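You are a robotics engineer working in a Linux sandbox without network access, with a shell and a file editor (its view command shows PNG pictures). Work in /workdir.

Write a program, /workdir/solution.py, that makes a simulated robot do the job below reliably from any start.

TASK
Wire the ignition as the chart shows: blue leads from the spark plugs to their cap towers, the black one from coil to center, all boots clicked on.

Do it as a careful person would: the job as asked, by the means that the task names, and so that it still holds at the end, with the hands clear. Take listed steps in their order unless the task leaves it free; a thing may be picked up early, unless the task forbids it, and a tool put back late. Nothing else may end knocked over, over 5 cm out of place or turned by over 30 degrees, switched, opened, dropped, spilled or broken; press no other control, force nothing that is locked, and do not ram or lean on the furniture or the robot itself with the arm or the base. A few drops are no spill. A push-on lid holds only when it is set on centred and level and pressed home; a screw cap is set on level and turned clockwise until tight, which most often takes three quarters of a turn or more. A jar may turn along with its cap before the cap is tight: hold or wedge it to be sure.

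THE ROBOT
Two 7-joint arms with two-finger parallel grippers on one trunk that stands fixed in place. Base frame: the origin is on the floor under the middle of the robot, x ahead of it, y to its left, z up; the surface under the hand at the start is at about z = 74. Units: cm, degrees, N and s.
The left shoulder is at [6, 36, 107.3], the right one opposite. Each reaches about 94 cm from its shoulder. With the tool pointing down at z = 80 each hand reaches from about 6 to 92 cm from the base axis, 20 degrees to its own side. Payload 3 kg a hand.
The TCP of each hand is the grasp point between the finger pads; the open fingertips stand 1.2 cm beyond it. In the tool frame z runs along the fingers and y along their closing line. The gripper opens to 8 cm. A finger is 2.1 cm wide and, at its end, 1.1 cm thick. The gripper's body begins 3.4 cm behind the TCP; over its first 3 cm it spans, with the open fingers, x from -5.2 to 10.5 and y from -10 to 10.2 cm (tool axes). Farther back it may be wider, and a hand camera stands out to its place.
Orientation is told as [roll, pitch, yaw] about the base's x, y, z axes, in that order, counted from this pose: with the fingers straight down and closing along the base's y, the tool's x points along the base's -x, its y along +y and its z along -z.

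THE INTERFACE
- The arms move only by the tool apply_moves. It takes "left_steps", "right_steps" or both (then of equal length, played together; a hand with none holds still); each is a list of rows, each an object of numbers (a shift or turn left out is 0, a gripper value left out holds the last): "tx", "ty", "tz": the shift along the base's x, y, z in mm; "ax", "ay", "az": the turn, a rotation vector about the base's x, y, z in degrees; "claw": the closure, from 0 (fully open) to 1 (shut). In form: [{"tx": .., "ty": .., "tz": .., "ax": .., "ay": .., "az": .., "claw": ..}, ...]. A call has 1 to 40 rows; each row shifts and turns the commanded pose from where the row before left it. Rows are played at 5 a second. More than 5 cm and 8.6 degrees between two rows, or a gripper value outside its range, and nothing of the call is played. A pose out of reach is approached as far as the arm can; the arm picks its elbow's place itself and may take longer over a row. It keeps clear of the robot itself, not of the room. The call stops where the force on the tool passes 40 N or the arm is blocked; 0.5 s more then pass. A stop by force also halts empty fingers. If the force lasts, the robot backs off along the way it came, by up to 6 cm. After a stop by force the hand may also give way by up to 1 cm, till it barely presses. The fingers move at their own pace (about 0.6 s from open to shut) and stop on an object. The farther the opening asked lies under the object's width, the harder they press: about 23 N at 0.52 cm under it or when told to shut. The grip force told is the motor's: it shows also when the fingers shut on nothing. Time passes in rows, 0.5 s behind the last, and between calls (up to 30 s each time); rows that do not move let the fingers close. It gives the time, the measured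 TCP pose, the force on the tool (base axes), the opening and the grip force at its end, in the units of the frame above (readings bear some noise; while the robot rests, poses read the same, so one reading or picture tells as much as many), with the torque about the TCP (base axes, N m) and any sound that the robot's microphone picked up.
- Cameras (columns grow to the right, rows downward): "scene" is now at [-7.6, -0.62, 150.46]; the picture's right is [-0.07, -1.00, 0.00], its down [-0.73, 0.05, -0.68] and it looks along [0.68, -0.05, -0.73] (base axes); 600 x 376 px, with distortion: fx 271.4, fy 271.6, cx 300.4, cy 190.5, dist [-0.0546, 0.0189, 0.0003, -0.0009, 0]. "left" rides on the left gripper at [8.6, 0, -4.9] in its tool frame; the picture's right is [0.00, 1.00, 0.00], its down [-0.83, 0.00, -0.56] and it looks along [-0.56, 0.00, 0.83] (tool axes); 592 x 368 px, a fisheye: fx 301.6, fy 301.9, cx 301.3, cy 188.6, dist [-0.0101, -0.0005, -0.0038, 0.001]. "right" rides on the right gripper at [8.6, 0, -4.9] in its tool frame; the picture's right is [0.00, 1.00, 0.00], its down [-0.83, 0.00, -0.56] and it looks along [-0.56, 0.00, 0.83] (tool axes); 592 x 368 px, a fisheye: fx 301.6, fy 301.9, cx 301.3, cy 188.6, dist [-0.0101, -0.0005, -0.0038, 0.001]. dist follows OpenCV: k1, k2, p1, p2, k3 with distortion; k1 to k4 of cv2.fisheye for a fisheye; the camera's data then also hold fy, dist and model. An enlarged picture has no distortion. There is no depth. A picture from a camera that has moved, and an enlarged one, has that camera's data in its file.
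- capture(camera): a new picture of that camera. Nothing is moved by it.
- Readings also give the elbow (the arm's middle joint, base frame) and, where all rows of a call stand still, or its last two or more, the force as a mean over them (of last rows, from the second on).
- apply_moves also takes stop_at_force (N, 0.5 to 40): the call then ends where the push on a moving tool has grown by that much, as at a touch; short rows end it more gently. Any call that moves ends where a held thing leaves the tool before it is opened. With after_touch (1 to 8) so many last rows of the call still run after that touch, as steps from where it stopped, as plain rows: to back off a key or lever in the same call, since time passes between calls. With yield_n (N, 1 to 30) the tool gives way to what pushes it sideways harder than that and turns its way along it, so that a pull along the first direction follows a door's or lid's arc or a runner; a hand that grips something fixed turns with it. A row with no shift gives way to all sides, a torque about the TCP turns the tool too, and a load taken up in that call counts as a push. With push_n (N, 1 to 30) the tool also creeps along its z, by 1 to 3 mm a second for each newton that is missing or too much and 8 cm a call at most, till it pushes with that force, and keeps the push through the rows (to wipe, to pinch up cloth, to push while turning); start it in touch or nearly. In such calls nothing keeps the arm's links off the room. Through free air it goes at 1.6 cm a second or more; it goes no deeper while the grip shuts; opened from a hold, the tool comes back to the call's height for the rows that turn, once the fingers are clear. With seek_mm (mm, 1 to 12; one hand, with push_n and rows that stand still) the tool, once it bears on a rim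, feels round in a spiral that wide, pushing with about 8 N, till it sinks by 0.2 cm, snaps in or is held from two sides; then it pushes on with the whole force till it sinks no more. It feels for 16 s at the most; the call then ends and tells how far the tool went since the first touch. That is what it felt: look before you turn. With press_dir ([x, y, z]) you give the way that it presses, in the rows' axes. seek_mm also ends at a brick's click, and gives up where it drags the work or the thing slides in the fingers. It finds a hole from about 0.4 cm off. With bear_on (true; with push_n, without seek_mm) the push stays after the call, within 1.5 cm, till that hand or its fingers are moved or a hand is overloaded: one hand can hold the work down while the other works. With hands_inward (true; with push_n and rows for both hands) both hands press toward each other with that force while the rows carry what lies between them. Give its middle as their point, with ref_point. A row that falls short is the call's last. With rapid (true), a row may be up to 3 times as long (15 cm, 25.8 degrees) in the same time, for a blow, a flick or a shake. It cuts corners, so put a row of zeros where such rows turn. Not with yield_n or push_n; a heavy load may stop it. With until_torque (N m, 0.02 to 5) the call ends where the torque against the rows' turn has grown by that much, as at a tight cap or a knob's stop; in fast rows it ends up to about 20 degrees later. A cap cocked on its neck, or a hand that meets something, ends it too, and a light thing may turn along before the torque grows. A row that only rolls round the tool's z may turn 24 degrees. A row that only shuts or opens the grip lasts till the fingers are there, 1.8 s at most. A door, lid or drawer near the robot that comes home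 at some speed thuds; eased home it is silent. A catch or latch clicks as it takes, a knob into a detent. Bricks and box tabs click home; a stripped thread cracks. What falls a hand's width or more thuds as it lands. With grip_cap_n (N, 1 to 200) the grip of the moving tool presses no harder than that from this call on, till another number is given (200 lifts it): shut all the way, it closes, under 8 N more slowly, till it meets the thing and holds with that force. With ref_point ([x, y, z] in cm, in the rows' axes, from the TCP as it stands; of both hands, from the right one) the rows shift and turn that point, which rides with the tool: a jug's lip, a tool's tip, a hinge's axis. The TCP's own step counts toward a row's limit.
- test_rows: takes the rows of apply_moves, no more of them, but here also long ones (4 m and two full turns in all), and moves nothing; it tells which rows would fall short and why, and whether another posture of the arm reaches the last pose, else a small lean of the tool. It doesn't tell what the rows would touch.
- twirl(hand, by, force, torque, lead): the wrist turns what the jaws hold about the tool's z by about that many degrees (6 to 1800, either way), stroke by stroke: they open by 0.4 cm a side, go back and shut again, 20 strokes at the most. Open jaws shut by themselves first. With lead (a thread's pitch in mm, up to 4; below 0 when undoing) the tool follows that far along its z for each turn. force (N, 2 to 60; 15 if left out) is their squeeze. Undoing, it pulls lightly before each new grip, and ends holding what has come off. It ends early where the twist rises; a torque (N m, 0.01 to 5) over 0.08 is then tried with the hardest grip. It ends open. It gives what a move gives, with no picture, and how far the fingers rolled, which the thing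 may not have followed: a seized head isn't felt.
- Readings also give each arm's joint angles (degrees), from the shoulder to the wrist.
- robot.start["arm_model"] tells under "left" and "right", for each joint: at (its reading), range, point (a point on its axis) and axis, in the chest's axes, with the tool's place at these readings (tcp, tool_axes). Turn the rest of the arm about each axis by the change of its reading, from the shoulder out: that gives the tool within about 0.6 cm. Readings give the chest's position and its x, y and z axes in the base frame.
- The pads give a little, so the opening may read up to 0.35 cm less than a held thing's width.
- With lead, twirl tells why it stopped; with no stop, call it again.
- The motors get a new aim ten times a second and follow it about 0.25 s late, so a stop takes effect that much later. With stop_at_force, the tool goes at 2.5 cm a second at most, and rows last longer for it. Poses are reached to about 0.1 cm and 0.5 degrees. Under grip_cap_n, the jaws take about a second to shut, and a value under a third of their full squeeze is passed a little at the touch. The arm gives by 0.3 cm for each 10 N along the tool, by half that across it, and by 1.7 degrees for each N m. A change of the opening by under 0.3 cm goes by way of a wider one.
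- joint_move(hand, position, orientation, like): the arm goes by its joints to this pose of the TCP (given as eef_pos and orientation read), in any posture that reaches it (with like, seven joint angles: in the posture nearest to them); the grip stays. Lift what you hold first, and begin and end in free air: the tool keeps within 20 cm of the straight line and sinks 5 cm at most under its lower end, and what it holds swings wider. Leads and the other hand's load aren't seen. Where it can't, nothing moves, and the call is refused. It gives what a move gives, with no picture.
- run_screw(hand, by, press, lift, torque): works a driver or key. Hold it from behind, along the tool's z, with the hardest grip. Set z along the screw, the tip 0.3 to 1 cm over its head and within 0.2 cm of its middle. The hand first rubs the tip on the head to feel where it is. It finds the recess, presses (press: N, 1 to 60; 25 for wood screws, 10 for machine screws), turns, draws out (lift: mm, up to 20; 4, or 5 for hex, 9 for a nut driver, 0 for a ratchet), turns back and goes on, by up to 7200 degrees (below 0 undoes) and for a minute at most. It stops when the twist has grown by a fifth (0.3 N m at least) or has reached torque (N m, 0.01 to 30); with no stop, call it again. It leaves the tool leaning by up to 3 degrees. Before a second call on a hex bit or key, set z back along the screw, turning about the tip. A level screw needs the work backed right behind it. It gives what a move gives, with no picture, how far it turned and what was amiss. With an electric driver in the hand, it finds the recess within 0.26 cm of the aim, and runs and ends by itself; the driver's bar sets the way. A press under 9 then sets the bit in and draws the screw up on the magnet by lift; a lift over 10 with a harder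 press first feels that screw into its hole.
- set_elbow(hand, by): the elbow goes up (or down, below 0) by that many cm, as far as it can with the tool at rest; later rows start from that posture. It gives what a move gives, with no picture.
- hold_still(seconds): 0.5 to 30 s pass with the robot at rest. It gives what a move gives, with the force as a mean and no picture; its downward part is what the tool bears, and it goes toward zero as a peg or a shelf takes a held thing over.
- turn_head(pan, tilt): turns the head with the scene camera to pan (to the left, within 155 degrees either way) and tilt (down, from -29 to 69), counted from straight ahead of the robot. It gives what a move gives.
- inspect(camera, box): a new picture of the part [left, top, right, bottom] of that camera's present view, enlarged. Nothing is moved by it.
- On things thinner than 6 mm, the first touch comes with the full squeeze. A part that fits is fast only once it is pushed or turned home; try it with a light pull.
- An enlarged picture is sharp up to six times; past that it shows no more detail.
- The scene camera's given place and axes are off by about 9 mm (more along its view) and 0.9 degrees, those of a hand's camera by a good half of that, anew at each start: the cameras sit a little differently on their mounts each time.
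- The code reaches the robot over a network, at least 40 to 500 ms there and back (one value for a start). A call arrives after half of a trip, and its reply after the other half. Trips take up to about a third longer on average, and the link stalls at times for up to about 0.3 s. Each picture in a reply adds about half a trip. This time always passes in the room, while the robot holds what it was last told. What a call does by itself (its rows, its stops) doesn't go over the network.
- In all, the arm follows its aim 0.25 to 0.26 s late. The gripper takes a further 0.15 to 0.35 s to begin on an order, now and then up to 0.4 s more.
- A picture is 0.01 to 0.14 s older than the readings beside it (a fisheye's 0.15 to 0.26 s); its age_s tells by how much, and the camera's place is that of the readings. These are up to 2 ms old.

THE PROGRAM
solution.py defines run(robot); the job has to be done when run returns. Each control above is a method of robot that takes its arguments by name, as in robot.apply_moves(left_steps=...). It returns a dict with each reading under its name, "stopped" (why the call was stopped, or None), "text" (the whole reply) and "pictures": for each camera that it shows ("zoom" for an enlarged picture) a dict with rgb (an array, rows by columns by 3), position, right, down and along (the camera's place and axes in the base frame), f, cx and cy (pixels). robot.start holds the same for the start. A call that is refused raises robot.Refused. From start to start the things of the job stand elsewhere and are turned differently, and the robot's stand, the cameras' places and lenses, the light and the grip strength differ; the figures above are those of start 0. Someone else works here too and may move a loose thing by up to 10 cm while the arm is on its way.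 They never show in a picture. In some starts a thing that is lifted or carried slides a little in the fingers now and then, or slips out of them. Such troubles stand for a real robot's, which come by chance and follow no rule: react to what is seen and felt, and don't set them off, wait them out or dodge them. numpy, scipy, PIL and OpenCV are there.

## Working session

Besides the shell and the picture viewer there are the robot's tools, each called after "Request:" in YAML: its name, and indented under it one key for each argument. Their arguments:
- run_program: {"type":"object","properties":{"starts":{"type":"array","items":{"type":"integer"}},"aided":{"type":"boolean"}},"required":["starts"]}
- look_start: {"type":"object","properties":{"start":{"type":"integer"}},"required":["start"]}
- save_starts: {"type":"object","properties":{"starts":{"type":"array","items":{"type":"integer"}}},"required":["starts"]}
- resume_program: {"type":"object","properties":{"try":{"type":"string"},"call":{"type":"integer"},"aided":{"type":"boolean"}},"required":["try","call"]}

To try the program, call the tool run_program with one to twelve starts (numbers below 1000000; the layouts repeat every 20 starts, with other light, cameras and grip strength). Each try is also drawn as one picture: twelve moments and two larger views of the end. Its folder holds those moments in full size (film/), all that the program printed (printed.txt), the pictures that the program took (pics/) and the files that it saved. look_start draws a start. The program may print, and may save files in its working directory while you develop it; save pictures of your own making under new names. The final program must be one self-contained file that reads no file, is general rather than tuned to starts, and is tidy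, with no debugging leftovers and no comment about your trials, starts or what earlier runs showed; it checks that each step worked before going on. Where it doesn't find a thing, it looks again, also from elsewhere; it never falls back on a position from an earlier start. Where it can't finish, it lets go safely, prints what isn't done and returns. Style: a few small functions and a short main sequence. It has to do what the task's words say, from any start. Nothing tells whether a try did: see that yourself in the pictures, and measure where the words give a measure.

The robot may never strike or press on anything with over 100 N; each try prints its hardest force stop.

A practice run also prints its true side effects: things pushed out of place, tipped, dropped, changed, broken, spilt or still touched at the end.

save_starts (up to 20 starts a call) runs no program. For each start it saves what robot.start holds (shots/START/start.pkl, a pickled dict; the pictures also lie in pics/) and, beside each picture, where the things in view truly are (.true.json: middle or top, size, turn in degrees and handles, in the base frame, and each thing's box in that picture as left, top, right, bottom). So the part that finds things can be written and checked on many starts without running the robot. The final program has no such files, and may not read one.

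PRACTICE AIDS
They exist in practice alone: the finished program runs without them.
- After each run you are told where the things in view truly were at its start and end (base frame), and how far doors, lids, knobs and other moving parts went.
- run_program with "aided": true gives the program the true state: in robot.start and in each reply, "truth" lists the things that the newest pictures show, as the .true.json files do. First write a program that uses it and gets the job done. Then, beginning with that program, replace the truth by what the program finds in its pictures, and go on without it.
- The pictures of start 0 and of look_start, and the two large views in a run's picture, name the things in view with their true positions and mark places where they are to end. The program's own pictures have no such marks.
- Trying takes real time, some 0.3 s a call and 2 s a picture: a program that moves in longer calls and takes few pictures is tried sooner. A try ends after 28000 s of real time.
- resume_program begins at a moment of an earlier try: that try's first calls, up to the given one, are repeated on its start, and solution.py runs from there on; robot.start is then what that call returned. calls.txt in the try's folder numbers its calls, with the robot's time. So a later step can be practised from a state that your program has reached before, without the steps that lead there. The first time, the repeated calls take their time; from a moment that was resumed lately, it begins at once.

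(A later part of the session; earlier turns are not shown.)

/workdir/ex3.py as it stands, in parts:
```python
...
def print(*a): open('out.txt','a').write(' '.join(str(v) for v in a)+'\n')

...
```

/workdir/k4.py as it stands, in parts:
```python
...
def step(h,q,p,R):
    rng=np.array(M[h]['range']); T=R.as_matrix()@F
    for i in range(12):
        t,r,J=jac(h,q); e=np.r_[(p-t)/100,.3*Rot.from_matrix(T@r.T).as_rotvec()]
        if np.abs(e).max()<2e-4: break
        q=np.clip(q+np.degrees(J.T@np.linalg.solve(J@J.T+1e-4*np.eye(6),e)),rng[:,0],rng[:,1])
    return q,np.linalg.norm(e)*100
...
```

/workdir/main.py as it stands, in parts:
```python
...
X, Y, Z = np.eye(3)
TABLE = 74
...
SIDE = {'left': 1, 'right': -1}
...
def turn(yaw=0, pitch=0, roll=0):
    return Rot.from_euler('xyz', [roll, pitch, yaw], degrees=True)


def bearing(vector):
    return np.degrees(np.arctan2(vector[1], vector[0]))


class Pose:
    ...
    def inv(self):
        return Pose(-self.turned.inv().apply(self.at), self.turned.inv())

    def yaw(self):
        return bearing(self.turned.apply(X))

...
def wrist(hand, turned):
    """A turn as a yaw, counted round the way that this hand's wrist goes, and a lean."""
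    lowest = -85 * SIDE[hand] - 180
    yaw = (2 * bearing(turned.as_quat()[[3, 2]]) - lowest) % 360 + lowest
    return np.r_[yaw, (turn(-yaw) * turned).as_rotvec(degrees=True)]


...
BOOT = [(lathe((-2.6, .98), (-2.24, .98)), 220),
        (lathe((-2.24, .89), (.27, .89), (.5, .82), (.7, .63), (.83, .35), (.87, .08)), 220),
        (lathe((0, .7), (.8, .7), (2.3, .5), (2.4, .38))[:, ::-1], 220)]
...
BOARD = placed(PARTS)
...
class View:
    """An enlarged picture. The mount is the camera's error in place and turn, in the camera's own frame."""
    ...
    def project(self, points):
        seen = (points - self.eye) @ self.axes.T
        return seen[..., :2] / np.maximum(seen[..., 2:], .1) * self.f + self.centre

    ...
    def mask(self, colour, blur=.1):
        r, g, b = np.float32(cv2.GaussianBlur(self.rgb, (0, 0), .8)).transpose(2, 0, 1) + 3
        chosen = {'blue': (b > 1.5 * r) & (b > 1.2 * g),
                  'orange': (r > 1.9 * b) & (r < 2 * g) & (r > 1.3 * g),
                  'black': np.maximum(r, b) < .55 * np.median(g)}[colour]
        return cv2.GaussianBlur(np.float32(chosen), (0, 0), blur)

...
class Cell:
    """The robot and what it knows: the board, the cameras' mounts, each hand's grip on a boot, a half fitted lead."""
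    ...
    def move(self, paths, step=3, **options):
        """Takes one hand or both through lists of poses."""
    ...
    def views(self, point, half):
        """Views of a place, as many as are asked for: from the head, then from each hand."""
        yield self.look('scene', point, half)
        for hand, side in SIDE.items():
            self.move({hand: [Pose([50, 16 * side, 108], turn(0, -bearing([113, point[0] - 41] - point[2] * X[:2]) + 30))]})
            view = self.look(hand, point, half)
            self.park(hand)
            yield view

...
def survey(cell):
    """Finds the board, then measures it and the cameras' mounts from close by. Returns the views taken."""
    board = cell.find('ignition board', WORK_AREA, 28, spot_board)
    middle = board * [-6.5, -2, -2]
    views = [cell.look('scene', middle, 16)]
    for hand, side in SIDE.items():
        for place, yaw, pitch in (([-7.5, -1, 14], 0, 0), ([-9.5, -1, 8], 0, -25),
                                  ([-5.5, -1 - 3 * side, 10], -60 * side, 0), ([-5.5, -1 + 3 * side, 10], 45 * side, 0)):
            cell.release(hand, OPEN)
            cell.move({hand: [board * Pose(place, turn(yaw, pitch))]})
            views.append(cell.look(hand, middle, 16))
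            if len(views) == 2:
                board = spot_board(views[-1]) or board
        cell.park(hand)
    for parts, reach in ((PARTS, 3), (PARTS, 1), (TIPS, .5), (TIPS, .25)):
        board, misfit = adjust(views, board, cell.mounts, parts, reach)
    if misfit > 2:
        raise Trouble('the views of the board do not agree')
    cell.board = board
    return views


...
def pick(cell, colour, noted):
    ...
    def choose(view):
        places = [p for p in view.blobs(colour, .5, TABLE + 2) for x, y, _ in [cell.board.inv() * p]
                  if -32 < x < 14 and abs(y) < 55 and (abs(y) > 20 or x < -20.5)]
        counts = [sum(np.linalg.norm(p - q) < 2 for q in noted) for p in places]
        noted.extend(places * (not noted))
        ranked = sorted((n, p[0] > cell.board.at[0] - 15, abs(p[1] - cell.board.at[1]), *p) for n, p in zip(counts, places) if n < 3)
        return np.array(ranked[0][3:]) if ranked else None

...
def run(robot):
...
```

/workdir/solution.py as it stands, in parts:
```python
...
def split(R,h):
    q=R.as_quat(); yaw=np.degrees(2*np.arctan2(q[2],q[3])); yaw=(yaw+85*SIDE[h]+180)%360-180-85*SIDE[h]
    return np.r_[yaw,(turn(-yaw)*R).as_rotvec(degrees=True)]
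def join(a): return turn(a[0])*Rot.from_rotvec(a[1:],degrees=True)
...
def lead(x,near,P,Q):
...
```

View /workdir/v/a.png

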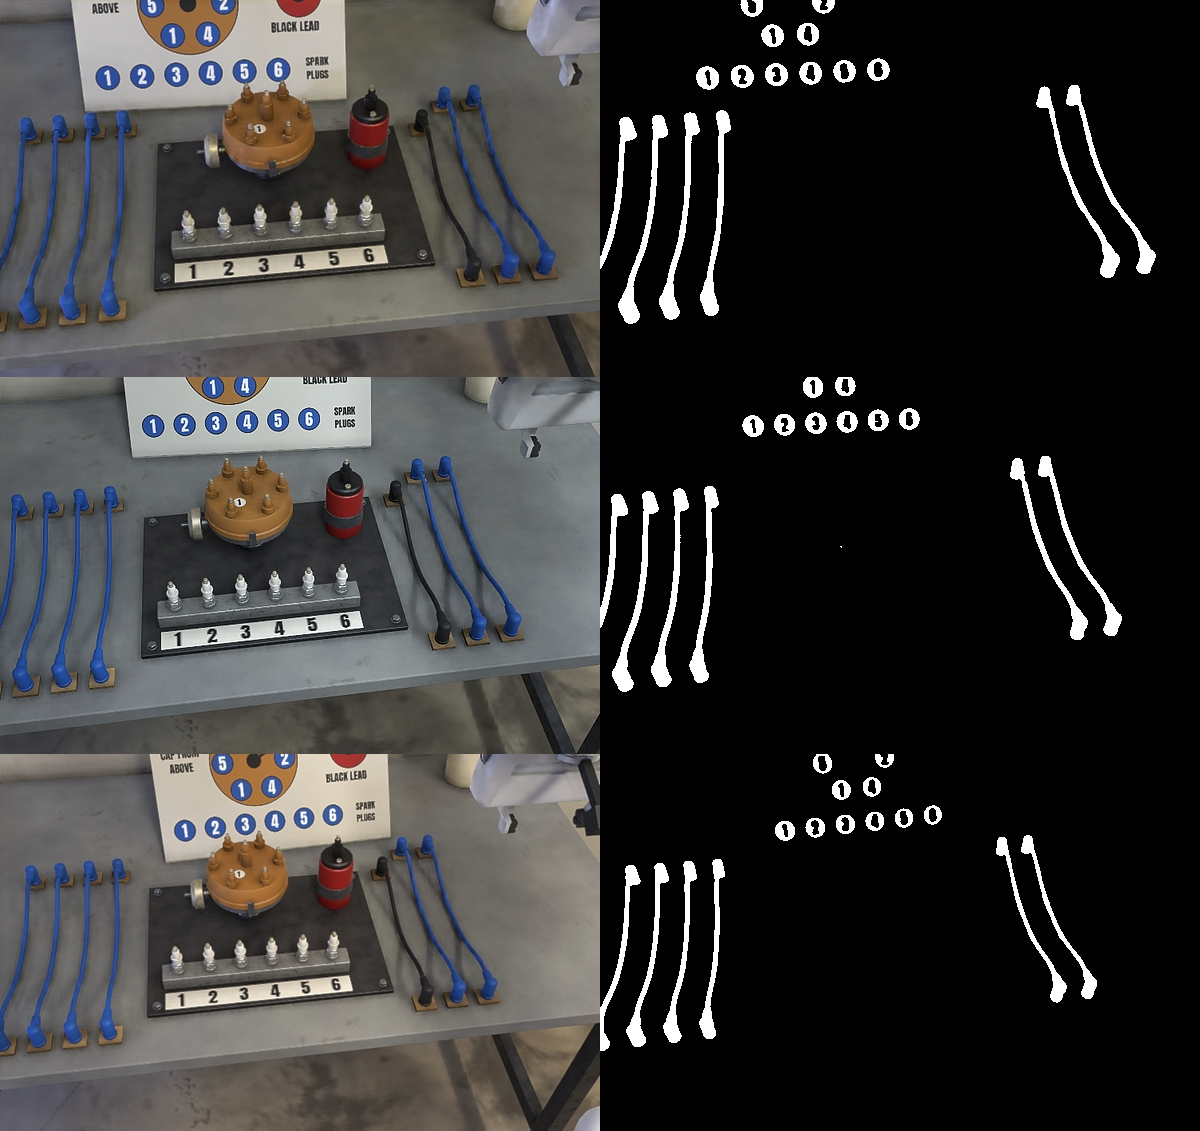

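```bash
cd /workdir && python3 - <<'EOF'
s=open('main.py').read()
s=s.replace("return cv2.GaussianBlur(np.float32(chosen), (0, 0), blur)","return cv2.GaussianBlur(np.float32(chosen), (0, 0), blur, borderType=cv2.BORDER_CONSTANT)")
s=s.replace("view.blobs(colour, .5, TABLE + 2)","view.blobs(colour, .55, TABLE + 2)")
s=s.replace("if -32 < x < 14 and abs(y) < 55 and (abs(y) > 20 or x < -20.5)]","if -28 < x < 14 and abs(y) < 46 and (abs(y) > 20.5 or x < -21.5)]")
s=s.replace("WORK_AREA, 28,","WORK_AREA, 32,")
s=s.replace("""            self.move({hand: [Pose([50, 16 * side, 108], turn(0, -bearing([113, point[0] - 41] - point[2] * X[:2]) + 30))]})
""","""            self.move({hand: [Pose([50, 16 * side, 108], turn(0, bearing([point[0] - 41, 113 - point[2]]) - 58))]})
""")
open('main.py','w').write(s)
EOF
cat kin.py | head -30
cat > mock.py <<'EOF'
import main,k4,numpy as np,sys
from main import *
np.set_printoptions(precision=1,suppress=True,linewidth=200)
class Robot:
    class Refused(Exception): pass
    def __init__(s):
        s.p={'left':Pose([61,17,111.5]),'right':Pose([52.6,-34.5,105.3])}; s.w={h:8. for h in SIDE}
        s.q={'left':np.array([12.8,4.3,6.2,106.7,-.5,69.1,19.2]),'right':np.array([1.9,-12.6,0,135.6,0,57.1,1.9])}
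        s.start=s.read(); s.n=0; s.rows=0
    def read(s,t=''):
        r={'stopped':None,'text':t}
        for h in SIDE: r[h+'_eef_pos']=s.p[h].at; r[h+'_orientation']=s.p[h].turned.as_euler('xyz',degrees=True); r[h+'_grip_width']=s.w[h]
        return r
    def hold_still(s,seconds): return s.read()
    def joint_move(s,hand,position,orientation,like):
        s.p[hand]=Pose(position); s.q[hand]=k4.step(hand,np.array(like,float),s.p[hand].at,turn())[0]; return s.read()
    def apply_moves(s,left_steps=None,right_steps=None,**kw):
        t=''; s.n+=1
        for h,st in (('left',left_steps),('right',right_steps)):
            if not st: continue
            assert 1<=len(st)<=40; s.rows+=len(st)
            if kw.get('stop_at_force')==20: st=st[:6]; t='heard: snap'
            worst=0; m=99; rng=np.array(k4.M[h]['range'])
            for r in st:
                d=np.array([r.get(k,0) for k in('tx','ty','tz')])/10; a=np.array([r.get(k,0) for k in('ax','ay','az')])
                assert np.linalg.norm(d)<=5 and np.linalg.norm(a)<=8.6,r
                s.p[h]=Pose(s.p[h].at+d,Rot.from_rotvec(a,degrees=True)*s.p[h].turned)
                if 'claw' in r: s.w[h]=max(8*(1-r['claw']),1.75)
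                s.q[h],e=k4.step(h,s.q[h],s.p[h].at,s.p[h].turned); worst=max(worst,e)
                mm=np.minimum(s.q[h]-rng[:,0],rng[:,1]-s.q[h])
                if mm.min()<m: m=mm.min(); j=mm.argmin()+1
            if worst>.1 or m<4 or VERB:
                f=sys._getframe(1); names=[]
                while f: names.append(f.f_code.co_name); f=f.f_back
                print('  ',[n for n in names if n not in('do','play','move','carry','run','<module>','wire')],h,s.p[h].at,wrist(h,s.p[h].turned),'err %.2f margin %d j%d'%(worst,m,j),s.q[h].round().astype(int))
        return s.read(t)
VERB=len(sys.argv)>1
TB=Pose([69.5,-5,87.25]); PARKED={'blue':[np.array([47,y,77.2]) for y in(16.5,21.3,26.1,30.9,-33.8,-38.6)],'black':[np.array([47,-29,77.2])]}
class V:
    def __init__(s,point): s.point=point
    def boot(s,g,reach):
        if len(g)>20:
            for l in PARKED.values(): l[:]=[p for p in l if np.linalg.norm(p-s.point)>2]
            return LYING.pop(0)(s.point) if LYING else Pose([*s.point[:2],77.2])
        return g[len(g)//2]
    def share(s,c,p): return 1
    def blobs(s,c,size,h): return list(PARKED[c])
LYING=[]
main.Cell.look=lambda s,c,p,h:V(np.array(p))
main.spot_board=lambda v:TB
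main.adjust=lambda *a:(TB,0)
main.read_chart=lambda v,b:[0,4,2,5,1,3]
w=main.wire
def wire(c,l): print(l.name,l.first.hand,l.first.seat.at,round(l.first.seat.yaw()),l.second.seat.at,round(l.second.seat.yaw())); w(c,l)
main.wire=wire
if __name__=='__main__':
    r=Robot(); main.run(r); print(r.n,r.rows)
EOF
python3 mock.py
```

```text
import pickle, numpy as np
from scipy.spatial.transform import Rotation as Rot
from scipy.optimize import least_squares
np.set_printoptions(precision=1,suppress=True,linewidth=200)
S=pickle.load(open('shots/0/start.pkl','rb')); M=S['arm_model']; C=np.array([0,0,107.28])
def fk(h,q):
    m=M[h]; R=np.eye(3); t=np.zeros(3); pts=[]
    for P,A,a0,a in zip(m['point'],m['axis'],m['at'],q):
        p=R@np.array(P)+t; ax=R@np.array(A); pts.append(p+C)
        D=Rot.from_rotvec(ax*np.radians(a-a0)).as_matrix(); R=D@R; t=D@(t-p)+p
    return np.array(pts),R@np.array(m['tcp'])+t+C,R@np.array(m['tool_axes']).T
def turn(yaw=0,pitch=0): return Rot.from_euler('yz',[pitch,yaw],degrees=True)
def ik(h,p,R,j3,q0=None):
    T=R.as_matrix()@np.diag([-1,1,-1.]); rng=np.array(M[h]['range']); idx=[0,1,3,4,5,6]
    def full(x): return np.insert(x,2,j3)
    def res(x):
        _,t,r=fk(h,full(x)); return np.r_[t-p,20*Rot.from_matrix(r@T.T).as_rotvec()]
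    best=None
    for q in ([q0] if q0 is not None else [])+[[20,50,0,80,0,50,20],[20,50,0,80,0,50,-60],[20,50,0,80,0,50,100]]:
        f=least_squares(res,np.array(q,float)[idx],bounds=(rng[idx,0],rng[idx,1]))
        if best is None or f.cost<best.cost: best=f
        if f.cost<1e-4: break
    return full(best.x),np.sqrt(2*best.cost)
def cloud(h,q):
    P,t,R=fk(h,q); z=R[:,2]; top=t-z*20.7
    segs={'upper':(P[1],P[2]),'elb':(P[2],P[3]),'fore':(P[3],P[4]),'wrist':(P[4],top),'l7':(top,t-z*8),'hand':(t-z*6.5-R[:,1]*8,t-z*6.5+R[:,1]*8),'cam':(t-z*6,t-z*6+R[:,0]*9)}
    return {k:np.linspace(a,b,15) for k,(a,b) in segs.items()}
RAD=dict(upper=7,elb=7.5,fore=6.5,wrist=6,l7=5,hand=3.2,cam=3)
def gap(ql,qr):
    a,b=cloud('left',ql),cloud('right',qr)
lead 3 left [55.5 -2.7 83. ] 28 [73.8 -2.5 88.1] 105
lead 6 right [ 55.5 -16.5  83. ] 8 [73.8 -7.5 88.1] -80
lead 5 left [ 55.5 -11.9  83. ] 28 [69.5  0.  88.1] 105
lead 2 right [55.5  1.9 83. ] -28 [ 69.5 -10.   88.1] -105
lead 1 left [55.5  6.5 83. ] 28 [65.2 -2.5 88.1] 105
lead 4 right [55.5 -7.3 83. ] -27 [65.2 -7.5 88.1] -105
coil lead left [69.5 -5.  90. ] -110 [ 70.5 -19.5  88.8] 180
All seven leads are clicked on.
253 1732
```

```bash
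cd /workdir && cat > wrap.py <<'EOF'


# ---- dev wrapper ----
import builtins, sys, json, time, traceback
np.set_printoptions(precision=2, suppress=True, linewidth=250)
def log(*a): open('out.txt', 'a').write(' '.join(str(v) for v in a) + '\n')
def print(*a): log('PRINT', *a); builtins.print(*a)
def callers():
    f, n = sys._getframe(2), []
    while f and f.f_code.co_name not in ('run', 'run0', 'wire'):
        if f.f_code.co_name not in ('do', 'play', 'move', 'carry', 'call', '_do', '_look', '_boot'): n.append(f.f_code.co_name)
        f = f.f_back
    return '<'.join(n)
class Proxy:
    def __init__(s, robot): s.robot, s.start, s.Refused, s.n, s.last = robot, robot.start, robot.Refused, 0, None
    def __getattr__(s, name):
        def call(**kw):
            s.n += 1
            s.last = r = getattr(s.robot, name)(**kw)
            if 'left_eef_pos' in r and name != 'hold_still':
                extra = [l[:200] for l in r['text'].split('\n') if not l.startswith(('left_', 'right_', 'chest', 'head', 'time', 'left joints', 'right joints', 'stops so far')) and 'as was asked' not in l]
                hs = [h for h in SIDE if h + '_steps' in kw or kw.get('hand') == h]
                log('#%d' % s.n, r['time'], callers(), *[(h[0], r[h + '_eef_pos'], [round(a) for a in r[h + '_orientation']], [round(a) for a in r[h + '_ft_force']], r[h + '_grip_width']) for h in hs], *extra)
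            return r
        return call
G = {}
look0, boot0, refine0, adjust0, wire0, run0 = Cell.look, View.boot, View.refine, adjust, wire, run
def _look(s, camera, point, half):
    v = look0(s, camera, point, half); v.truth = s.robot.last.get('truth', []); v.n = s.robot.n; v.cell = s
    json.dump(dict(camera=camera, frame=v.frame.tolist(), mount=list(s.mounts[camera]), point=list(point), who=callers(), truth=v.truth,
                   hand=None if camera == 'scene' else [s.now[camera + '_eef_pos'], s.now[camera + '_orientation'], s.now[camera + '_grip_width']]), open('look_%03d.json' % v.n, 'w'))
    return v
def _refine(s, b):
    r = refine0(s, b); G['fits'].append(r); return r
def _boot(s, guesses, reach):
    G['fits'] = []; t = time.time(); r = boot0(s, guesses, reach)
    score, b = max(G['fits'], key=lambda m: m[0]); g = guesses[len(guesses) // 2]
    d = g.inv() * b; msg = ''
    tr = [t for t in s.truth if 'boot' in t['name'] and np.linalg.norm(t['centre'] - b.at) < 3]
    if tr:
        tr = min(tr, key=lambda t: np.linalg.norm(t['centre'] - b.at)); msg = 'ERR %s true yaw %s tilt %s' % (np.array([.6, 0, -.9]) - b.inv() * np.array(tr['centre']), tr.get('yaw'), tr.get('tilt'))
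    log('   FIT', s.n, callers(), s.camera, 'score %.2f' % score, b.at, b.turned.as_euler('xyz', degrees=True).round(), *(('vs guess', d.at, d.turned.as_rotvec(degrees=True).round(1)) if len(guesses) < 20 else ()), msg, '%.1fs' % (time.time() - t))
    im = s.rgb[..., ::-1].copy()
    for c, _ in BOOT: cv2.polylines(im, [cv2.convexHull(np.int32(s.project(b * c) * 16))], True, (0, 255, 0), 1, cv2.LINE_AA, 4)
    cv2.putText(im, '%d %s %.2f' % (s.n, callers().split('<')[0], score), (5, 30), 0, 1, (0, 255, 255), 2)
    cv2.imwrite('fit_%03d.jpg' % s.n, im)
    return r
def adjust(views, board, mounts, parts, reach):
    b, m = adjust0(views, board, mounts, parts, reach); log('   BOARD', b.at - [69.5, -5, 87.25], '%.2f misfit %.2f' % (b.yaw(), m), *mounts.values()); return b, m
def wire(cell, lead):
    log('LEAD', lead.name, lead.first.seat.at, lead.second.seat.at); G['lead'] = lead.name; return wire0(cell, lead)
Cell.look, View.boot, View.refine = _look, _boot, _refine
def run(robot):
    G['seed'] = int(abs(sum(robot.start['left_eef_pos'])) * 100)
    try: run0(Proxy(robot))
    except Exception: log(traceback.format_exc()); raise
EOF
cat main.py wrap.py > solution.py; python3 -c "import solution"
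```

```text
(no output)
```

Request:
run_program:
  starts: [0,3,7,9]
  aided: true

```text
start 0: the program crashed; ended at 5 s after 6 calls; force stops 0; side effects: none; picture: runs/016_start0/film.png
truly, at the start (base frame, cm): blue spark lead middle [64.0, 16.5, 75.6]; blue lead boot middle [80.4, 16.5, 76.3], turned -180.0 degrees; blue lead boot middle [47.6, 16.5, 76.3], turned 0.0 degrees; blue spark lead middle [64.0, 21.3, 75.6]; blue lead boot middle [80.4, 21.3, 76.3], turned -180.0 degrees; blue lead boot middle [47.6, 21.3, 76.3], turned 0.0 degrees; blue spark lead middle [64.0, 26.1, 75.6]; blue lead boot middle [80.4, 26.1, 76.3], turned -180.0 degrees; blue lead boot middle [47.6, 26.1, 76.3], turned 0.0 degrees; blue spark lead middle [64.0, 30.9, 75.6]; blue lead boot middle [80.4, 30.9, 76.3], turned -180.0 degrees; blue lead boot middle [47.6, 30.9, 76.3], turned 0.0 degrees; blue spark lead middle [64.0, -33.8, 75.6]; blue lead boot middle [80.4, -33.8, 76.3], turned -180.0 degrees; blue lead boot middle [47.6, -33.8, 76.3], turned 0.0 degrees; blue spark lead middle [64.0, -38.6, 75.6]
truly, at the end (base frame, cm): blue spark lead middle [64.0, 16.5, 75.6]; blue lead boot middle [80.4, 16.5, 76.3], turned -180.0 degrees; blue lead boot middle [47.6, 16.5, 76.3], turned 0.0 degrees; blue spark lead middle [64.0, 21.3, 75.6]; blue lead boot middle [80.4, 21.3, 76.3], turned -180.0 degrees; blue lead boot middle [47.6, 21.3, 76.3], turned 0.0 degrees; blue spark lead middle [64.0, 26.1, 75.6]; blue lead boot middle [80.4, 26.1, 76.3], turned -180.0 degrees; blue lead boot middle [47.6, 26.1, 76.3], turned 0.0 degrees; blue spark lead middle [64.0, 30.9, 75.6]; blue lead boot middle [80.4, 30.9, 76.3], turned -180.0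 degrees; blue lead boot middle [47.6, 30.9, 76.3], turned 0.0 degrees; blue spark lead middle [64.0, -33.8, 75.6]; blue lead boot middle [80.4, -33.8, 76.3], turned -180.0 degrees; blue lead boot middle [47.6, -33.8, 76.3], turned 0.0 degrees; blue spark lead middle [64.0, -38.6, 75.6]
ile "<frozen runpy>", line 88, in _run_code
  File "solution.py", line 656, in run
    try: run0(Proxy(robot))
         ~~~~^^^^^^^^^^^^^^
  File "solution.py", line 589, in run
    leads = plan(cell, survey(cell))
                       ~~~~~~^^^^^^
  File "solution.py", line 367, in survey
    board = cell.find('ignition board', WORK_AREA, 32, spot_board)
  File "solution.py", line 356, in find
    for view in self.views(point, half):
                ~~~~~~~~~~^^^^^^^^^^^^^
  File "solution.py", line 348, in views
    yield self.look('scene', point, half)
          ~~~~~~~~~^^^^^^^^^^^^^^^^^^^^^^
  File "solution.py", line 631, in _look
    json.dump(dict(camera=camera, frame=v.frame.tolist(), mount=list(s.mounts[camera]), point=list(point), who=callers(), truth=v.truth,
    ~~~~~~~~~^^^^^^^^^^^^^^^^^^^^^^^^^^^^^^^^^^^^^^^^^^^^^^^^^^^^^^^^^^^^^^^^^^^^^^^^^^^^^^^^^^^^^^^^^^^^^^^^^^^^^^^^^^^^^^^^^^^^^^^^^^^
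                   hand=None if camera == 'scene' else [s.now[camera + '_eef_pos'], s.now[camera + '_orientation'], s.now[camera + '_grip_width']]), open('look_%03d.json' % v.n, 'w'))
                   ^^^^^^^^^^^^^^^^^^^^^^^^^^^^^^^^^^^^^^^^^^^^^^^^^^^^^^^^^^^^^^^^^^^^^^^^^^^^^^^^^^^^^^^^^^^^^^^^^^^^^^^^^^^^^^^^^^^^^^^^^^^^^^^^^^^^^^^^^^^^^^^^^^^^^^^^^^^^^^^^^^^^
    for chunk in iterable:
                 ^^^^^^^^
    yield from _iterencode_dict(o, _current_indent_level)
    yield from chunks
    yield from chunks
    o = _default(o)
    raise TypeError(f'Object of type {o.__class__.__name__} '
                    f'is not JSON serializable')
TypeError: Object of type int64 is not JSON serializable

start 3: the program crashed; ended at 13 s after 9 calls; force stops 0; side effects: none; picture: runs/016_start3/film.png
truly, at the start (base frame, cm): blue spark lead middle [64.0, 16.5, 75.6]; blue lead boot middle [80.4, 16.5, 76.3], turned 180.0 degrees; blue lead boot middle [47.6, 16.5, 76.3], turned 0.0 degrees; blue spark lead middle [64.0, 21.3, 75.6]; blue lead boot middle [80.4, 21.3, 76.3], turned 180.0 degrees; blue lead boot middle [47.6, 21.3, 76.3], turned 0.0 degrees; blue spark lead middle [64.0, 26.1, 75.6]; blue lead boot middle [80.4, 26.1, 76.3], turned 180.0 degrees; blue lead boot middle [47.6, 26.1, 76.3], turned 0.0 degrees; blue spark lead middle [64.0, 30.9, 75.6]; blue lead boot middle [80.4, 30.9, 76.3], turned 180.0 degrees; blue lead boot middle [47.6, 30.9, 76.3], turned 0.0 degrees; blue spark lead middle [64.0, -33.8, 75.6]; blue lead boot middle [80.4, -33.8, 76.3], turned 180.0 degrees; blue lead boot middle [47.6, -33.8, 76.3], turned 0.0 degrees; blue spark lead middle [64.0, -38.6, 75.6]
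truly, at the end (base frame, cm): blue spark lead middle [64.0, 16.5, 75.6]; blue lead boot middle [80.4, 16.5, 76.3], turned 180.0 degrees; blue lead boot middle [47.6, 16.5, 76.3], turned 0.0 degrees; blue spark lead middle [64.0, 21.3, 75.6]; blue lead boot middle [80.4, 21.3, 76.3], turned 180.0 degrees; blue lead boot middle [47.6, 21.3, 76.3], turned 0.0 degrees; blue spark lead middle [64.0, 26.1, 75.6]; blue lead boot middle [80.4, 26.1, 76.3], turned 180.0 degrees; blue lead boot middle [47.6, 26.1, 76.3], turned 0.0 degrees; blue spark lead middle [64.0, 30.9, 75.6]; blue lead boot middle [80.4, 30.9, 76.3], turned 180.0 degrees; blue lead boot middle [47.6, 30.9, 76.3], turned 0.0 degrees; blue spark lead middle [64.0, -33.8, 75.6]; blue lead boot middle [80.4, -33.8, 76.3], turned 180.0 degrees; blue lead boot middle [47.6, -33.8, 76.3], turned 0.0 degrees; blue spark lead middle [64.0, -38.6, 75.6]
ile "<frozen runpy>", line 88, in _run_code
  File "solution.py", line 656, in run
    try: run0(Proxy(robot))
         ~~~~^^^^^^^^^^^^^^
  File "solution.py", line 589, in run
    leads = plan(cell, survey(cell))
                       ~~~~~~^^^^^^
  File "solution.py", line 367, in survey
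    board = cell.find('ignition board', WORK_AREA, 32, spot_board)
  File "solution.py", line 356, in find
    for view in self.views(point, half):
                ~~~~~~~~~~^^^^^^^^^^^^^
  File "solution.py", line 348, in views
    yield self.look('scene', point, half)
          ~~~~~~~~~^^^^^^^^^^^^^^^^^^^^^^
  File "solution.py", line 631, in _look
    json.dump(dict(camera=camera, frame=v.frame.tolist(), mount=list(s.mounts[camera]), point=list(point), who=callers(), truth=v.truth,
    ~~~~~~~~~^^^^^^^^^^^^^^^^^^^^^^^^^^^^^^^^^^^^^^^^^^^^^^^^^^^^^^^^^^^^^^^^^^^^^^^^^^^^^^^^^^^^^^^^^^^^^^^^^^^^^^^^^^^^^^^^^^^^^^^^^^^
                   hand=None if camera == 'scene' else [s.now[camera + '_eef_pos'], s.now[camera + '_orientation'], s.now[camera + '_grip_width']]), open('look_%03d.json' % v.n, 'w'))
                   ^^^^^^^^^^^^^^^^^^^^^^^^^^^^^^^^^^^^^^^^^^^^^^^^^^^^^^^^^^^^^^^^^^^^^^^^^^^^^^^^^^^^^^^^^^^^^^^^^^^^^^^^^^^^^^^^^^^^^^^^^^^^^^^^^^^^^^^^^^^^^^^^^^^^^^^^^^^^^^^^^^^^
    for chunk in iterable:
                 ^^^^^^^^
    yield from _iterencode_dict(o, _current_indent_level)
    yield from chunks
    yield from chunks
    o = _default(o)
    raise TypeError(f'Object of type {o.__class__.__name__} '
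                    f'is not JSON serializable')
TypeError: Object of type int64 is not JSON serializable

start 7: the program crashed; ended at 11 s after 9 calls; force stops 0; side effects: none; picture: runs/016_start7/film.png
truly, at the start (base frame, cm): blue spark lead middle [64.0, 16.5, 75.6]; blue lead boot middle [80.4, 16.5, 76.3], turned -180.0 degrees; blue lead boot middle [47.6, 16.5, 76.3], turned 0.0 degrees; blue spark lead middle [64.0, 21.3, 75.6]; blue lead boot middle [80.4, 21.3, 76.3], turned -180.0 degrees; blue lead boot middle [47.6, 21.3, 76.3], turned 0.0 degrees; blue spark lead middle [64.0, 26.1, 75.6]; blue lead boot middle [80.4, 26.1, 76.3], turned -180.0 degrees; blue lead boot middle [47.6, 26.1, 76.3], turned 0.0 degrees; blue spark lead middle [64.0, 30.9, 75.6]; blue lead boot middle [80.4, 30.9, 76.3], turned -180.0 degrees; blue lead boot middle [47.6, 30.9, 76.3], turned 0.0 degrees; blue spark lead middle [64.0, -33.8, 75.6]; blue lead boot middle [80.4, -33.8, 76.3], turned -180.0 degrees; blue lead boot middle [47.6, -33.8, 76.3], turned 0.0 degrees; blue spark lead middle [64.0, -38.6, 75.6]
truly, at the end (base frame, cm): blue spark lead middle [64.0, 16.5, 75.6]; blue lead boot middle [80.4, 16.5, 76.3], turned -180.0 degrees; blue lead boot middle [47.6, 16.5, 76.3], turned 0.0 degrees; blue spark lead middle [64.0, 21.3, 75.6]; blue lead boot middle [80.4, 21.3, 76.3], turned -180.0 degrees; blue lead boot middle [47.6, 21.3, 76.3], turned 0.0 degrees; blue spark lead middle [64.0, 26.1, 75.6]; blue lead boot middle [80.4, 26.1, 76.3], turned -180.0 degrees; blue lead boot middle [47.6, 26.1, 76.3], turned 0.0 degrees; blue spark lead middle [64.0, 30.9, 75.6]; blue lead boot middle [80.4, 30.9, 76.3], turned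 -180.0 degrees; blue lead boot middle [47.6, 30.9, 76.3], turned 0.0 degrees; blue spark lead middle [64.0, -33.8, 75.6]; blue lead boot middle [80.4, -33.8, 76.3], turned -180.0 degrees; blue lead boot middle [47.6, -33.8, 76.3], turned 0.0 degrees; blue spark lead middle [64.0, -38.6, 75.6]
ile "<frozen runpy>", line 88, in _run_code
  File "solution.py", line 656, in run
    try: run0(Proxy(robot))
         ~~~~^^^^^^^^^^^^^^
  File "solution.py", line 589, in run
    leads = plan(cell, survey(cell))
                       ~~~~~~^^^^^^
  File "solution.py", line 367, in survey
    board = cell.find('ignition board', WORK_AREA, 32, spot_board)
  File "solution.py", line 356, in find
    for view in self.views(point, half):
                ~~~~~~~~~~^^^^^^^^^^^^^
  File "solution.py", line 348, in views
    yield self.look('scene', point, half)
          ~~~~~~~~~^^^^^^^^^^^^^^^^^^^^^^
  File "solution.py", line 631, in _look
    json.dump(dict(camera=camera, frame=v.frame.tolist(), mount=list(s.mounts[camera]), point=list(point), who=callers(), truth=v.truth,
    ~~~~~~~~~^^^^^^^^^^^^^^^^^^^^^^^^^^^^^^^^^^^^^^^^^^^^^^^^^^^^^^^^^^^^^^^^^^^^^^^^^^^^^^^^^^^^^^^^^^^^^^^^^^^^^^^^^^^^^^^^^^^^^^^^^^^
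                   hand=None if camera == 'scene' else [s.now[camera + '_eef_pos'], s.now[camera + '_orientation'], s.now[camera + '_grip_width']]), open('look_%03d.json' % v.n, 'w'))
                   ^^^^^^^^^^^^^^^^^^^^^^^^^^^^^^^^^^^^^^^^^^^^^^^^^^^^^^^^^^^^^^^^^^^^^^^^^^^^^^^^^^^^^^^^^^^^^^^^^^^^^^^^^^^^^^^^^^^^^^^^^^^^^^^^^^^^^^^^^^^^^^^^^^^^^^^^^^^^^^^^^^^^
    for chunk in iterable:
                 ^^^^^^^^
    yield from _iterencode_dict(o, _current_indent_level)
    yield from chunks
    yield from chunks
    o = _default(o)
    raise TypeError(f'Object of type {o.__class__.__name__} '
                    f'is not JSON serializable')
TypeError: Object of type int64 is not JSON serializable

start 9: the program crashed; ended at 9 s after 9 calls; force stops 0; side effects: none; picture: runs/016_start9/film.png
truly, at the start (base frame, cm): blue spark lead middle [64.0, 16.5, 75.6]; blue lead boot middle [80.4, 16.5, 76.3], turned 180.0 degrees; blue lead boot middle [47.6, 16.5, 76.3], turned 0.0 degrees; blue spark lead middle [64.0, 21.3, 75.6]; blue lead boot middle [80.4, 21.3, 76.3], turned 180.0 degrees; blue lead boot middle [47.6, 21.3, 76.3], turned 0.0 degrees; blue spark lead middle [64.0, 26.1, 75.6]; blue lead boot middle [80.4, 26.1, 76.3], turned 180.0 degrees; blue lead boot middle [47.6, 26.1, 76.3], turned 0.0 degrees; blue spark lead middle [64.0, 30.9, 75.6]; blue lead boot middle [80.4, 30.9, 76.3], turned 180.0 degrees; blue lead boot middle [47.6, 30.9, 76.3], turned 0.0 degrees; blue spark lead middle [64.0, -33.8, 75.6]; blue lead boot middle [80.4, -33.8, 76.3], turned 180.0 degrees; blue lead boot middle [47.6, -33.8, 76.3], turned 0.0 degrees; blue spark lead middle [64.0, -38.6, 75.6]
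truly, at the end (base frame, cm): blue spark lead middle [64.0, 16.5, 75.6]; blue lead boot middle [80.4, 16.5, 76.3], turned 180.0 degrees; blue lead boot middle [47.6, 16.5, 76.3], turned 0.0 degrees; blue spark lead middle [64.0, 21.3, 75.6]; blue lead boot middle [80.4, 21.3, 76.3], turned 180.0 degrees; blue lead boot middle [47.6, 21.3, 76.3], turned 0.0 degrees; blue spark lead middle [64.0, 26.1, 75.6]; blue lead boot middle [80.4, 26.1, 76.3], turned 180.0 degrees; blue lead boot middle [47.6, 26.1, 76.3], turned 0.0 degrees; blue spark lead middle [64.0, 30.9, 75.6]; blue lead boot middle [80.4, 30.9, 76.3], turned 180.0 degrees; blue lead boot middle [47.6, 30.9, 76.3], turned 0.0 degrees; blue spark lead middle [64.0, -33.8, 75.6]; blue lead boot middle [80.4, -33.8, 76.3], turned 180.0 degrees; blue lead boot middle [47.6, -33.8, 76.3], turned 0.0 degrees; blue spark lead middle [64.0, -38.6, 75.6]
ile "<frozen runpy>", line 88, in _run_code
  File "solution.py", line 656, in run
    try: run0(Proxy(robot))
         ~~~~^^^^^^^^^^^^^^
  File "solution.py", line 589, in run
    leads = plan(cell, survey(cell))
                       ~~~~~~^^^^^^
  File "solution.py", line 367, in survey
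    board = cell.find('ignition board', WORK_AREA, 32, spot_board)
  File "solution.py", line 356, in find
    for view in self.views(point, half):
                ~~~~~~~~~~^^^^^^^^^^^^^
  File "solution.py", line 348, in views
    yield self.look('scene', point, half)
          ~~~~~~~~~^^^^^^^^^^^^^^^^^^^^^^
  File "solution.py", line 631, in _look
    json.dump(dict(camera=camera, frame=v.frame.tolist(), mount=list(s.mounts[camera]), point=list(point), who=callers(), truth=v.truth,
    ~~~~~~~~~^^^^^^^^^^^^^^^^^^^^^^^^^^^^^^^^^^^^^^^^^^^^^^^^^^^^^^^^^^^^^^^^^^^^^^^^^^^^^^^^^^^^^^^^^^^^^^^^^^^^^^^^^^^^^^^^^^^^^^^^^^^
                   hand=None if camera == 'scene' else [s.now[camera + '_eef_pos'], s.now[camera + '_orientation'], s.now[camera + '_grip_width']]), open('look_%03d.json' % v.n, 'w'))
                   ^^^^^^^^^^^^^^^^^^^^^^^^^^^^^^^^^^^^^^^^^^^^^^^^^^^^^^^^^^^^^^^^^^^^^^^^^^^^^^^^^^^^^^^^^^^^^^^^^^^^^^^^^^^^^^^^^^^^^^^^^^^^^^^^^^^^^^^^^^^^^^^^^^^^^^^^^^^^^^^^^^^^
    for chunk in iterable:
                 ^^^^^^^^
    yield from _iterencode_dict(o, _current_indent_level)
    yield from chunks
    yield from chunks
    o = _default(o)
    raise TypeError(f'Object of type {o.__class__.__name__} '
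                    f'is not JSON serializable')
TypeError: Object of type int64 is not JSON serializable
```

```bash
cd /workdir && sed -i "s/open('look_%03d.json' % v.n, 'w'))/open('look_%03d.json' % v.n, 'w'), default=float)/; s/except Exception: log(traceback.format_exc()); raise/except Exception: log(traceback.format_exc()); builtins.print('CRASH')/" wrap.py && cat main.py wrap.py > solution.py; python3 -c "import solution"
```

```text
(no output)
```

Request:
run_program:
  starts: [0,3,7]
  aided: true

```text
start 0: the program ran to its end; ended at 897 s after 548 calls; force stops 0; side effects: none; picture: runs/017_start0/film.png
truly, at the start (base frame, cm): blue spark lead middle [64.0, 16.5, 75.6]; blue lead boot middle [80.4, 16.5, 76.3], turned -180.0 degrees; blue lead boot middle [47.6, 16.5, 76.3], turned 0.0 degrees; blue spark lead middle [64.0, 21.3, 75.6]; blue lead boot middle [80.4, 21.3, 76.3], turned -180.0 degrees; blue lead boot middle [47.6, 21.3, 76.3], turned 0.0 degrees; blue spark lead middle [64.0, 26.1, 75.6]; blue lead boot middle [80.4, 26.1, 76.3], turned -180.0 degrees; blue lead boot middle [47.6, 26.1, 76.3], turned 0.0 degrees; blue spark lead middle [64.0, 30.9, 75.6]; blue lead boot middle [80.4, 30.9, 76.3], turned -180.0 degrees; blue lead boot middle [47.6, 30.9, 76.3], turned 0.0 degrees; blue spark lead middle [64.0, -33.8, 75.6]; blue lead boot middle [80.4, -33.8, 76.3], turned -180.0 degrees; blue lead boot middle [47.6, -33.8, 76.3], turned 0.0 degrees; blue spark lead middle [64.0, -38.6, 75.6]
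truly, at the end (base frame, cm): blue spark lead middle [67.1, 3.7, 84.3]; blue lead boot middle [73.8, -1.9, 87.2], turned 99.0 degrees; blue lead boot middle [56.1, -2.5, 81.9], turned 22.0 degrees; blue spark lead middle [69.2, -16.6, 85.2]; blue lead boot middle [56.1, -16.4, 81.9], turned 9.0 degrees; blue lead boot middle [73.9, -8.1, 87.1], turned -80.0 degrees; blue spark lead middle [63.6, -8.8, 84.3]; blue lead boot middle [56.0, 1.6, 82.0], turned -24.0 degrees; blue lead boot middle [69.4, -10.6, 87.1], turned -101.0 degrees; blue spark lead middle [62.2, -14.0, 84.8]; blue lead boot middle [56.0, -7.5, 82.0], turned -22.0 degrees; blue lead boot middle [65.0, -8.1, 87.1], turned -104.0 degrees; blue spark lead middle [63.3, -0.9, 84.1]; blue lead boot middle [56.0, -11.6, 82.0], turned 31.0 degrees; blue lead boot middle [69.4, 0.6, 87.1], turned 105.0 degrees; blue spark lead middle [65.4, 7.8, 84.8]
lead 5: a pose is out of reach
coil lead: a pose is out of reach
All seven leads are clicked on.

start 3: the program ran to its end; ended at 1071 s after 549 calls; force stops 0; side effects: none; picture: runs/017_start3/film.png
truly, at the start (base frame, cm): blue spark lead middle [64.0, 16.5, 75.6]; blue lead boot middle [80.4, 16.5, 76.3], turned 180.0 degrees; blue lead boot middle [47.6, 16.5, 76.3], turned 0.0 degrees; blue spark lead middle [64.0, 21.3, 75.6]; blue lead boot middle [80.4, 21.3, 76.3], turned 180.0 degrees; blue lead boot middle [47.6, 21.3, 76.3], turned 0.0 degrees; blue spark lead middle [64.0, 26.1, 75.6]; blue lead boot middle [80.4, 26.1, 76.3], turned 180.0 degrees; blue lead boot middle [47.6, 26.1, 76.3], turned 0.0 degrees; blue spark lead middle [64.0, 30.9, 75.6]; blue lead boot middle [80.4, 30.9, 76.3], turned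 180.0 degrees; blue lead boot middle [47.6, 30.9, 76.3], turned 0.0 degrees; blue spark lead middle [64.0, -33.8, 75.6]; blue lead boot middle [80.4, -33.8, 76.3], turned 180.0 degrees; blue lead boot middle [47.6, -33.8, 76.3], turned 0.0 degrees; blue spark lead middle [64.0, -38.6, 75.6]
truly, at the end (base frame, cm): blue spark lead middle [67.4, 3.7, 83.9]; blue lead boot middle [73.8, -1.9, 87.1], turned 95.0 degrees; blue lead boot middle [56.1, -2.4, 81.9], turned 26.0 degrees; blue spark lead middle [69.1, -16.7, 85.2]; blue lead boot middle [56.1, -16.4, 81.9], turned 9.0 degrees; blue lead boot middle [74.0, -8.1, 87.1], turned -79.0 degrees; blue spark lead middle [63.5, -8.9, 84.5]; blue lead boot middle [56.0, 1.7, 82.0], turned -22.0 degrees; blue lead boot middle [69.4, -10.6, 87.1], turned -104.0 degrees; blue spark lead middle [61.8, -13.4, 85.1]; blue lead boot middle [56.0, -7.5, 82.0], turned -23.0 degrees; blue lead boot middle [65.0, -8.1, 87.1], turned -104.0 degrees; blue spark lead middle [63.5, -1.3, 84.1]; blue lead boot middle [56.0, -11.6, 82.1], turned 28.0 degrees; blue lead boot middle [69.3, 0.6, 87.1], turned 104.0 degrees; blue spark lead middle [64.7, 8.0, 86.4]
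coil lead: a pose is out of reach
All seven leads are clicked on.

start 7: the program ran to its end; ended at 879 s after 507 calls; force stops 0; side effects: none; picture: runs/017_start7/film.png
truly, at the start (base frame, cm): blue spark lead middle [64.0, 16.5, 75.6]; blue lead boot middle [80.4, 16.5, 76.3], turned -180.0 degrees; blue lead boot middle [47.6, 16.5, 76.3], turned 0.0 degrees; blue spark lead middle [64.0, 21.3, 75.6]; blue lead boot middle [80.4, 21.3, 76.3], turned -180.0 degrees; blue lead boot middle [47.6, 21.3, 76.3], turned 0.0 degrees; blue spark lead middle [64.0, 26.1, 75.6]; blue lead boot middle [80.4, 26.1, 76.3], turned -180.0 degrees; blue lead boot middle [47.6, 26.1, 76.3], turned 0.0 degrees; blue spark lead middle [64.0, 30.9, 75.6]; blue lead boot middle [80.4, 30.9, 76.3], turned -180.0 degrees; blue lead boot middle [47.6, 30.9, 76.3], turned 0.0 degrees; blue spark lead middle [64.0, -33.8, 75.6]; blue lead boot middle [80.4, -33.8, 76.3], turned -180.0 degrees; blue lead boot middle [47.6, -33.8, 76.3], turned 0.0 degrees; blue spark lead middle [64.0, -38.6, 75.6]
truly, at the end (base frame, cm): blue spark lead middle [67.3, 3.6, 83.9]; blue lead boot middle [73.8, -1.9, 87.1], turned 97.0 degrees; blue lead boot middle [56.1, -2.5, 81.9], turned 22.0 degrees; blue spark lead middle [69.0, -17.0, 85.1]; blue lead boot middle [56.0, -16.4, 82.0], turned 9.0 degrees; blue lead boot middle [74.0, -8.1, 87.1], turned -79.0 degrees; blue spark lead middle [63.6, -8.7, 84.4]; blue lead boot middle [56.0, 1.7, 82.0], turned -19.0 degrees; blue lead boot middle [69.4, -10.6, 87.1], turned -104.0 degrees; blue spark lead middle [62.1, -13.9, 85.0]; blue lead boot middle [56.0, -7.5, 82.0], turned -23.0 degrees; blue lead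 boot middle [65.0, -8.1, 87.1], turned -104.0 degrees; blue spark lead middle [63.4, -1.0, 84.0]; blue lead boot middle [56.0, -11.6, 81.9], turned 28.0 degrees; blue lead boot middle [69.3, 0.6, 87.1], turned 105.0 degrees; blue spark lead middle [64.2, 7.8, 87.0]
lead 6: a pose is out of reach
All seven leads are clicked on.
```

```bash
cd /workdir; for s in 0 3 7; do echo == $s; grep BOARD runs/017_start$s/out.txt | tail -1 | cut -c1-200; grep -B3 -A3 "PRINT.*reach" runs/017_start$s/out.txt | cut -c1-330; grep -c snap runs/017_start$s/out.txt; grep heard runs/017_start$s/out.txt | grep -v snap | cut -c1-200; done
```

```text
== 0
   BOARD [-0.03  0.03 -0.07] -0.10 misfit 0.52 [-0.53 -0.31  0.17 -0.59  0.78  0.47] [-0.05  0.01 -0.68 -0.23 -0.37 -0.1 ] [-0.11  0.62  1.08 -0.06  0.23 -0.13]
LEAD lead 5 [ 55.46 -11.85  82.93] [69.48  0.03 88.03]
#180 267.5 release<park<park_empty ('l', [73.82, -7.47, 87.42], [0, -7, -80], [0, 0, 0], 2.73)
#181 271.4 park<park_empty ('l', [51.79, 34.23, 103.67], [-1, 0, 0], [1, 1, 0], 2.73)
PRINT lead 5: a pose is out of reach
#182 272.2 release<park<park_empty ('l', [51.82, 34.18, 103.65], [-1, 0, 0], [0, 0, 0], 2.73)
#183 274.6 park<park_empty ('l', [51.77, 33.92, 105.12], [0, 0, 0], [0, 0, 1], 2.73)
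#184 275.6 park<park_empty ('l', [51.96, 33.96, 105.05], [0, 0, 0], [0, -2, 1], 2.73)
--
#479 781.8 release<click_on<fit ('l', [69.49, -5.15, 89.1], [-1, -14, -104], [0, 1, 0], 2.75)
#480 782.6 release<park<fit ('l', [69.49, -5.15, 89.11], [-1, -14, -104], [0, -1, 0], 2.75)
#481 787.0 park<fit ('l', [51.85, 34.05, 103.83], [0, 0, 0], [0, 0, 0], 2.75)
PRINT coil lead: a pose is out of reach
#482 787.7 release<park<park_empty ('l', [51.88, 34.04, 103.84], [0, 0, 0], [-1, 0, 0], 2.75)
#483 790.1 park<park_empty ('l', [52.23, 34.14, 105.18], [0, 0, 0], [0, 0, 1], 2.75)
#484 791.2 park<park_empty ('l', [52.02, 33.96, 105.05], [0, 0, 0], [0, -2, 0], 2.75)
15
#496 809.1 spread<hang ('l', [60.17, 8.23, 124.45], [0, -7, -90], [-1, -1, 0], 1.72) ('r', [60.21, -17.86, 124.31], [0, -7, 90], [2, -1, -1], 1.73) heard: pop
== 3
   BOARD [-0.   -0.03 -0.03] 0.17 misfit 0.50 [ 0.05  0.86  0.03 -0.43  0.56 -0.97] [-0.03 -0.11  0.24 -0.22  0.12 -0.12] [ 0.28 -0.2   0.35  0.21  0.03 -0.68]
#480 936.0 release<click_on<fit ('l', [69.39, -5.25, 89.2], [0, -8, -110], [0, 0, 0], 2.72)
#481 937.0 release<park<fit ('l', [69.4, -5.25, 89.21], [0, -8, -110], [0, 0, -1], 2.72)
#482 941.7 park<fit ('l', [51.94, 34.53, 103.88], [0, 1, 0], [0, 0, 0], 2.72)
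PRINT coil lead: a pose is out of reach
#483 942.7 release<park<park_empty ('l', [51.95, 34.49, 103.91], [0, 1, 0], [1, 0, 0], 2.72)
#484 945.4 park<park_empty ('l', [52.11, 33.91, 105.03], [0, 0, 0], [-1, 0, 1], 2.72)
#485 947.0 park<park_empty ('l', [52.01, 33.97, 105.0], [0, 0, 0], [-1, 0, 0], 2.72)
15
#497 969.6 spread<hang ('l', [60.09, 8.04, 124.36], [0, -7, -90], [0, 0, -1], 1.71) ('r', [59.97, -18.0, 124.49], [0, -7, 90], [1, 0, 0], 1.72) heard: pop
== 7
   BOARD [ 0.03 -0.08 -0.02] -0.01 misfit 0.64 [ 0.21  0.84  0.62  0.1  -1.   -0.33] [-0.2  -0.28  0.31 -0.29 -0.2  -0.19] [-0.49  0.21  0.31 -0.12 -0.22 -0.31]
LEAD lead 6 [ 55.52 -16.58  82.98] [73.86 -7.58 88.08]
#121 183.4 release<park<park_empty ('r', [73.84, -2.21, 87.28], [0, -7, 106], [0, 0, 0], 2.71)
#122 188.4 park<park_empty ('r', [52.17, -34.33, 103.99], [1, 0, 0], [-1, 0, 0], 2.71)
PRINT lead 6: a pose is out of reach
#123 190.0 release<park<park_empty ('r', [52.05, -34.43, 103.97], [1, 0, 0], [0, 1, 0], 2.71)
#124 192.4 park<park_empty ('r', [52.0, -34.04, 105.03], [0, 0, 0], [0, 0, -1], 2.71)
#125 193.8 park<park_empty ('r', [52.01, -34.07, 104.98], [0, 0, 0], [1, -1, -1], 2.71)
14
```

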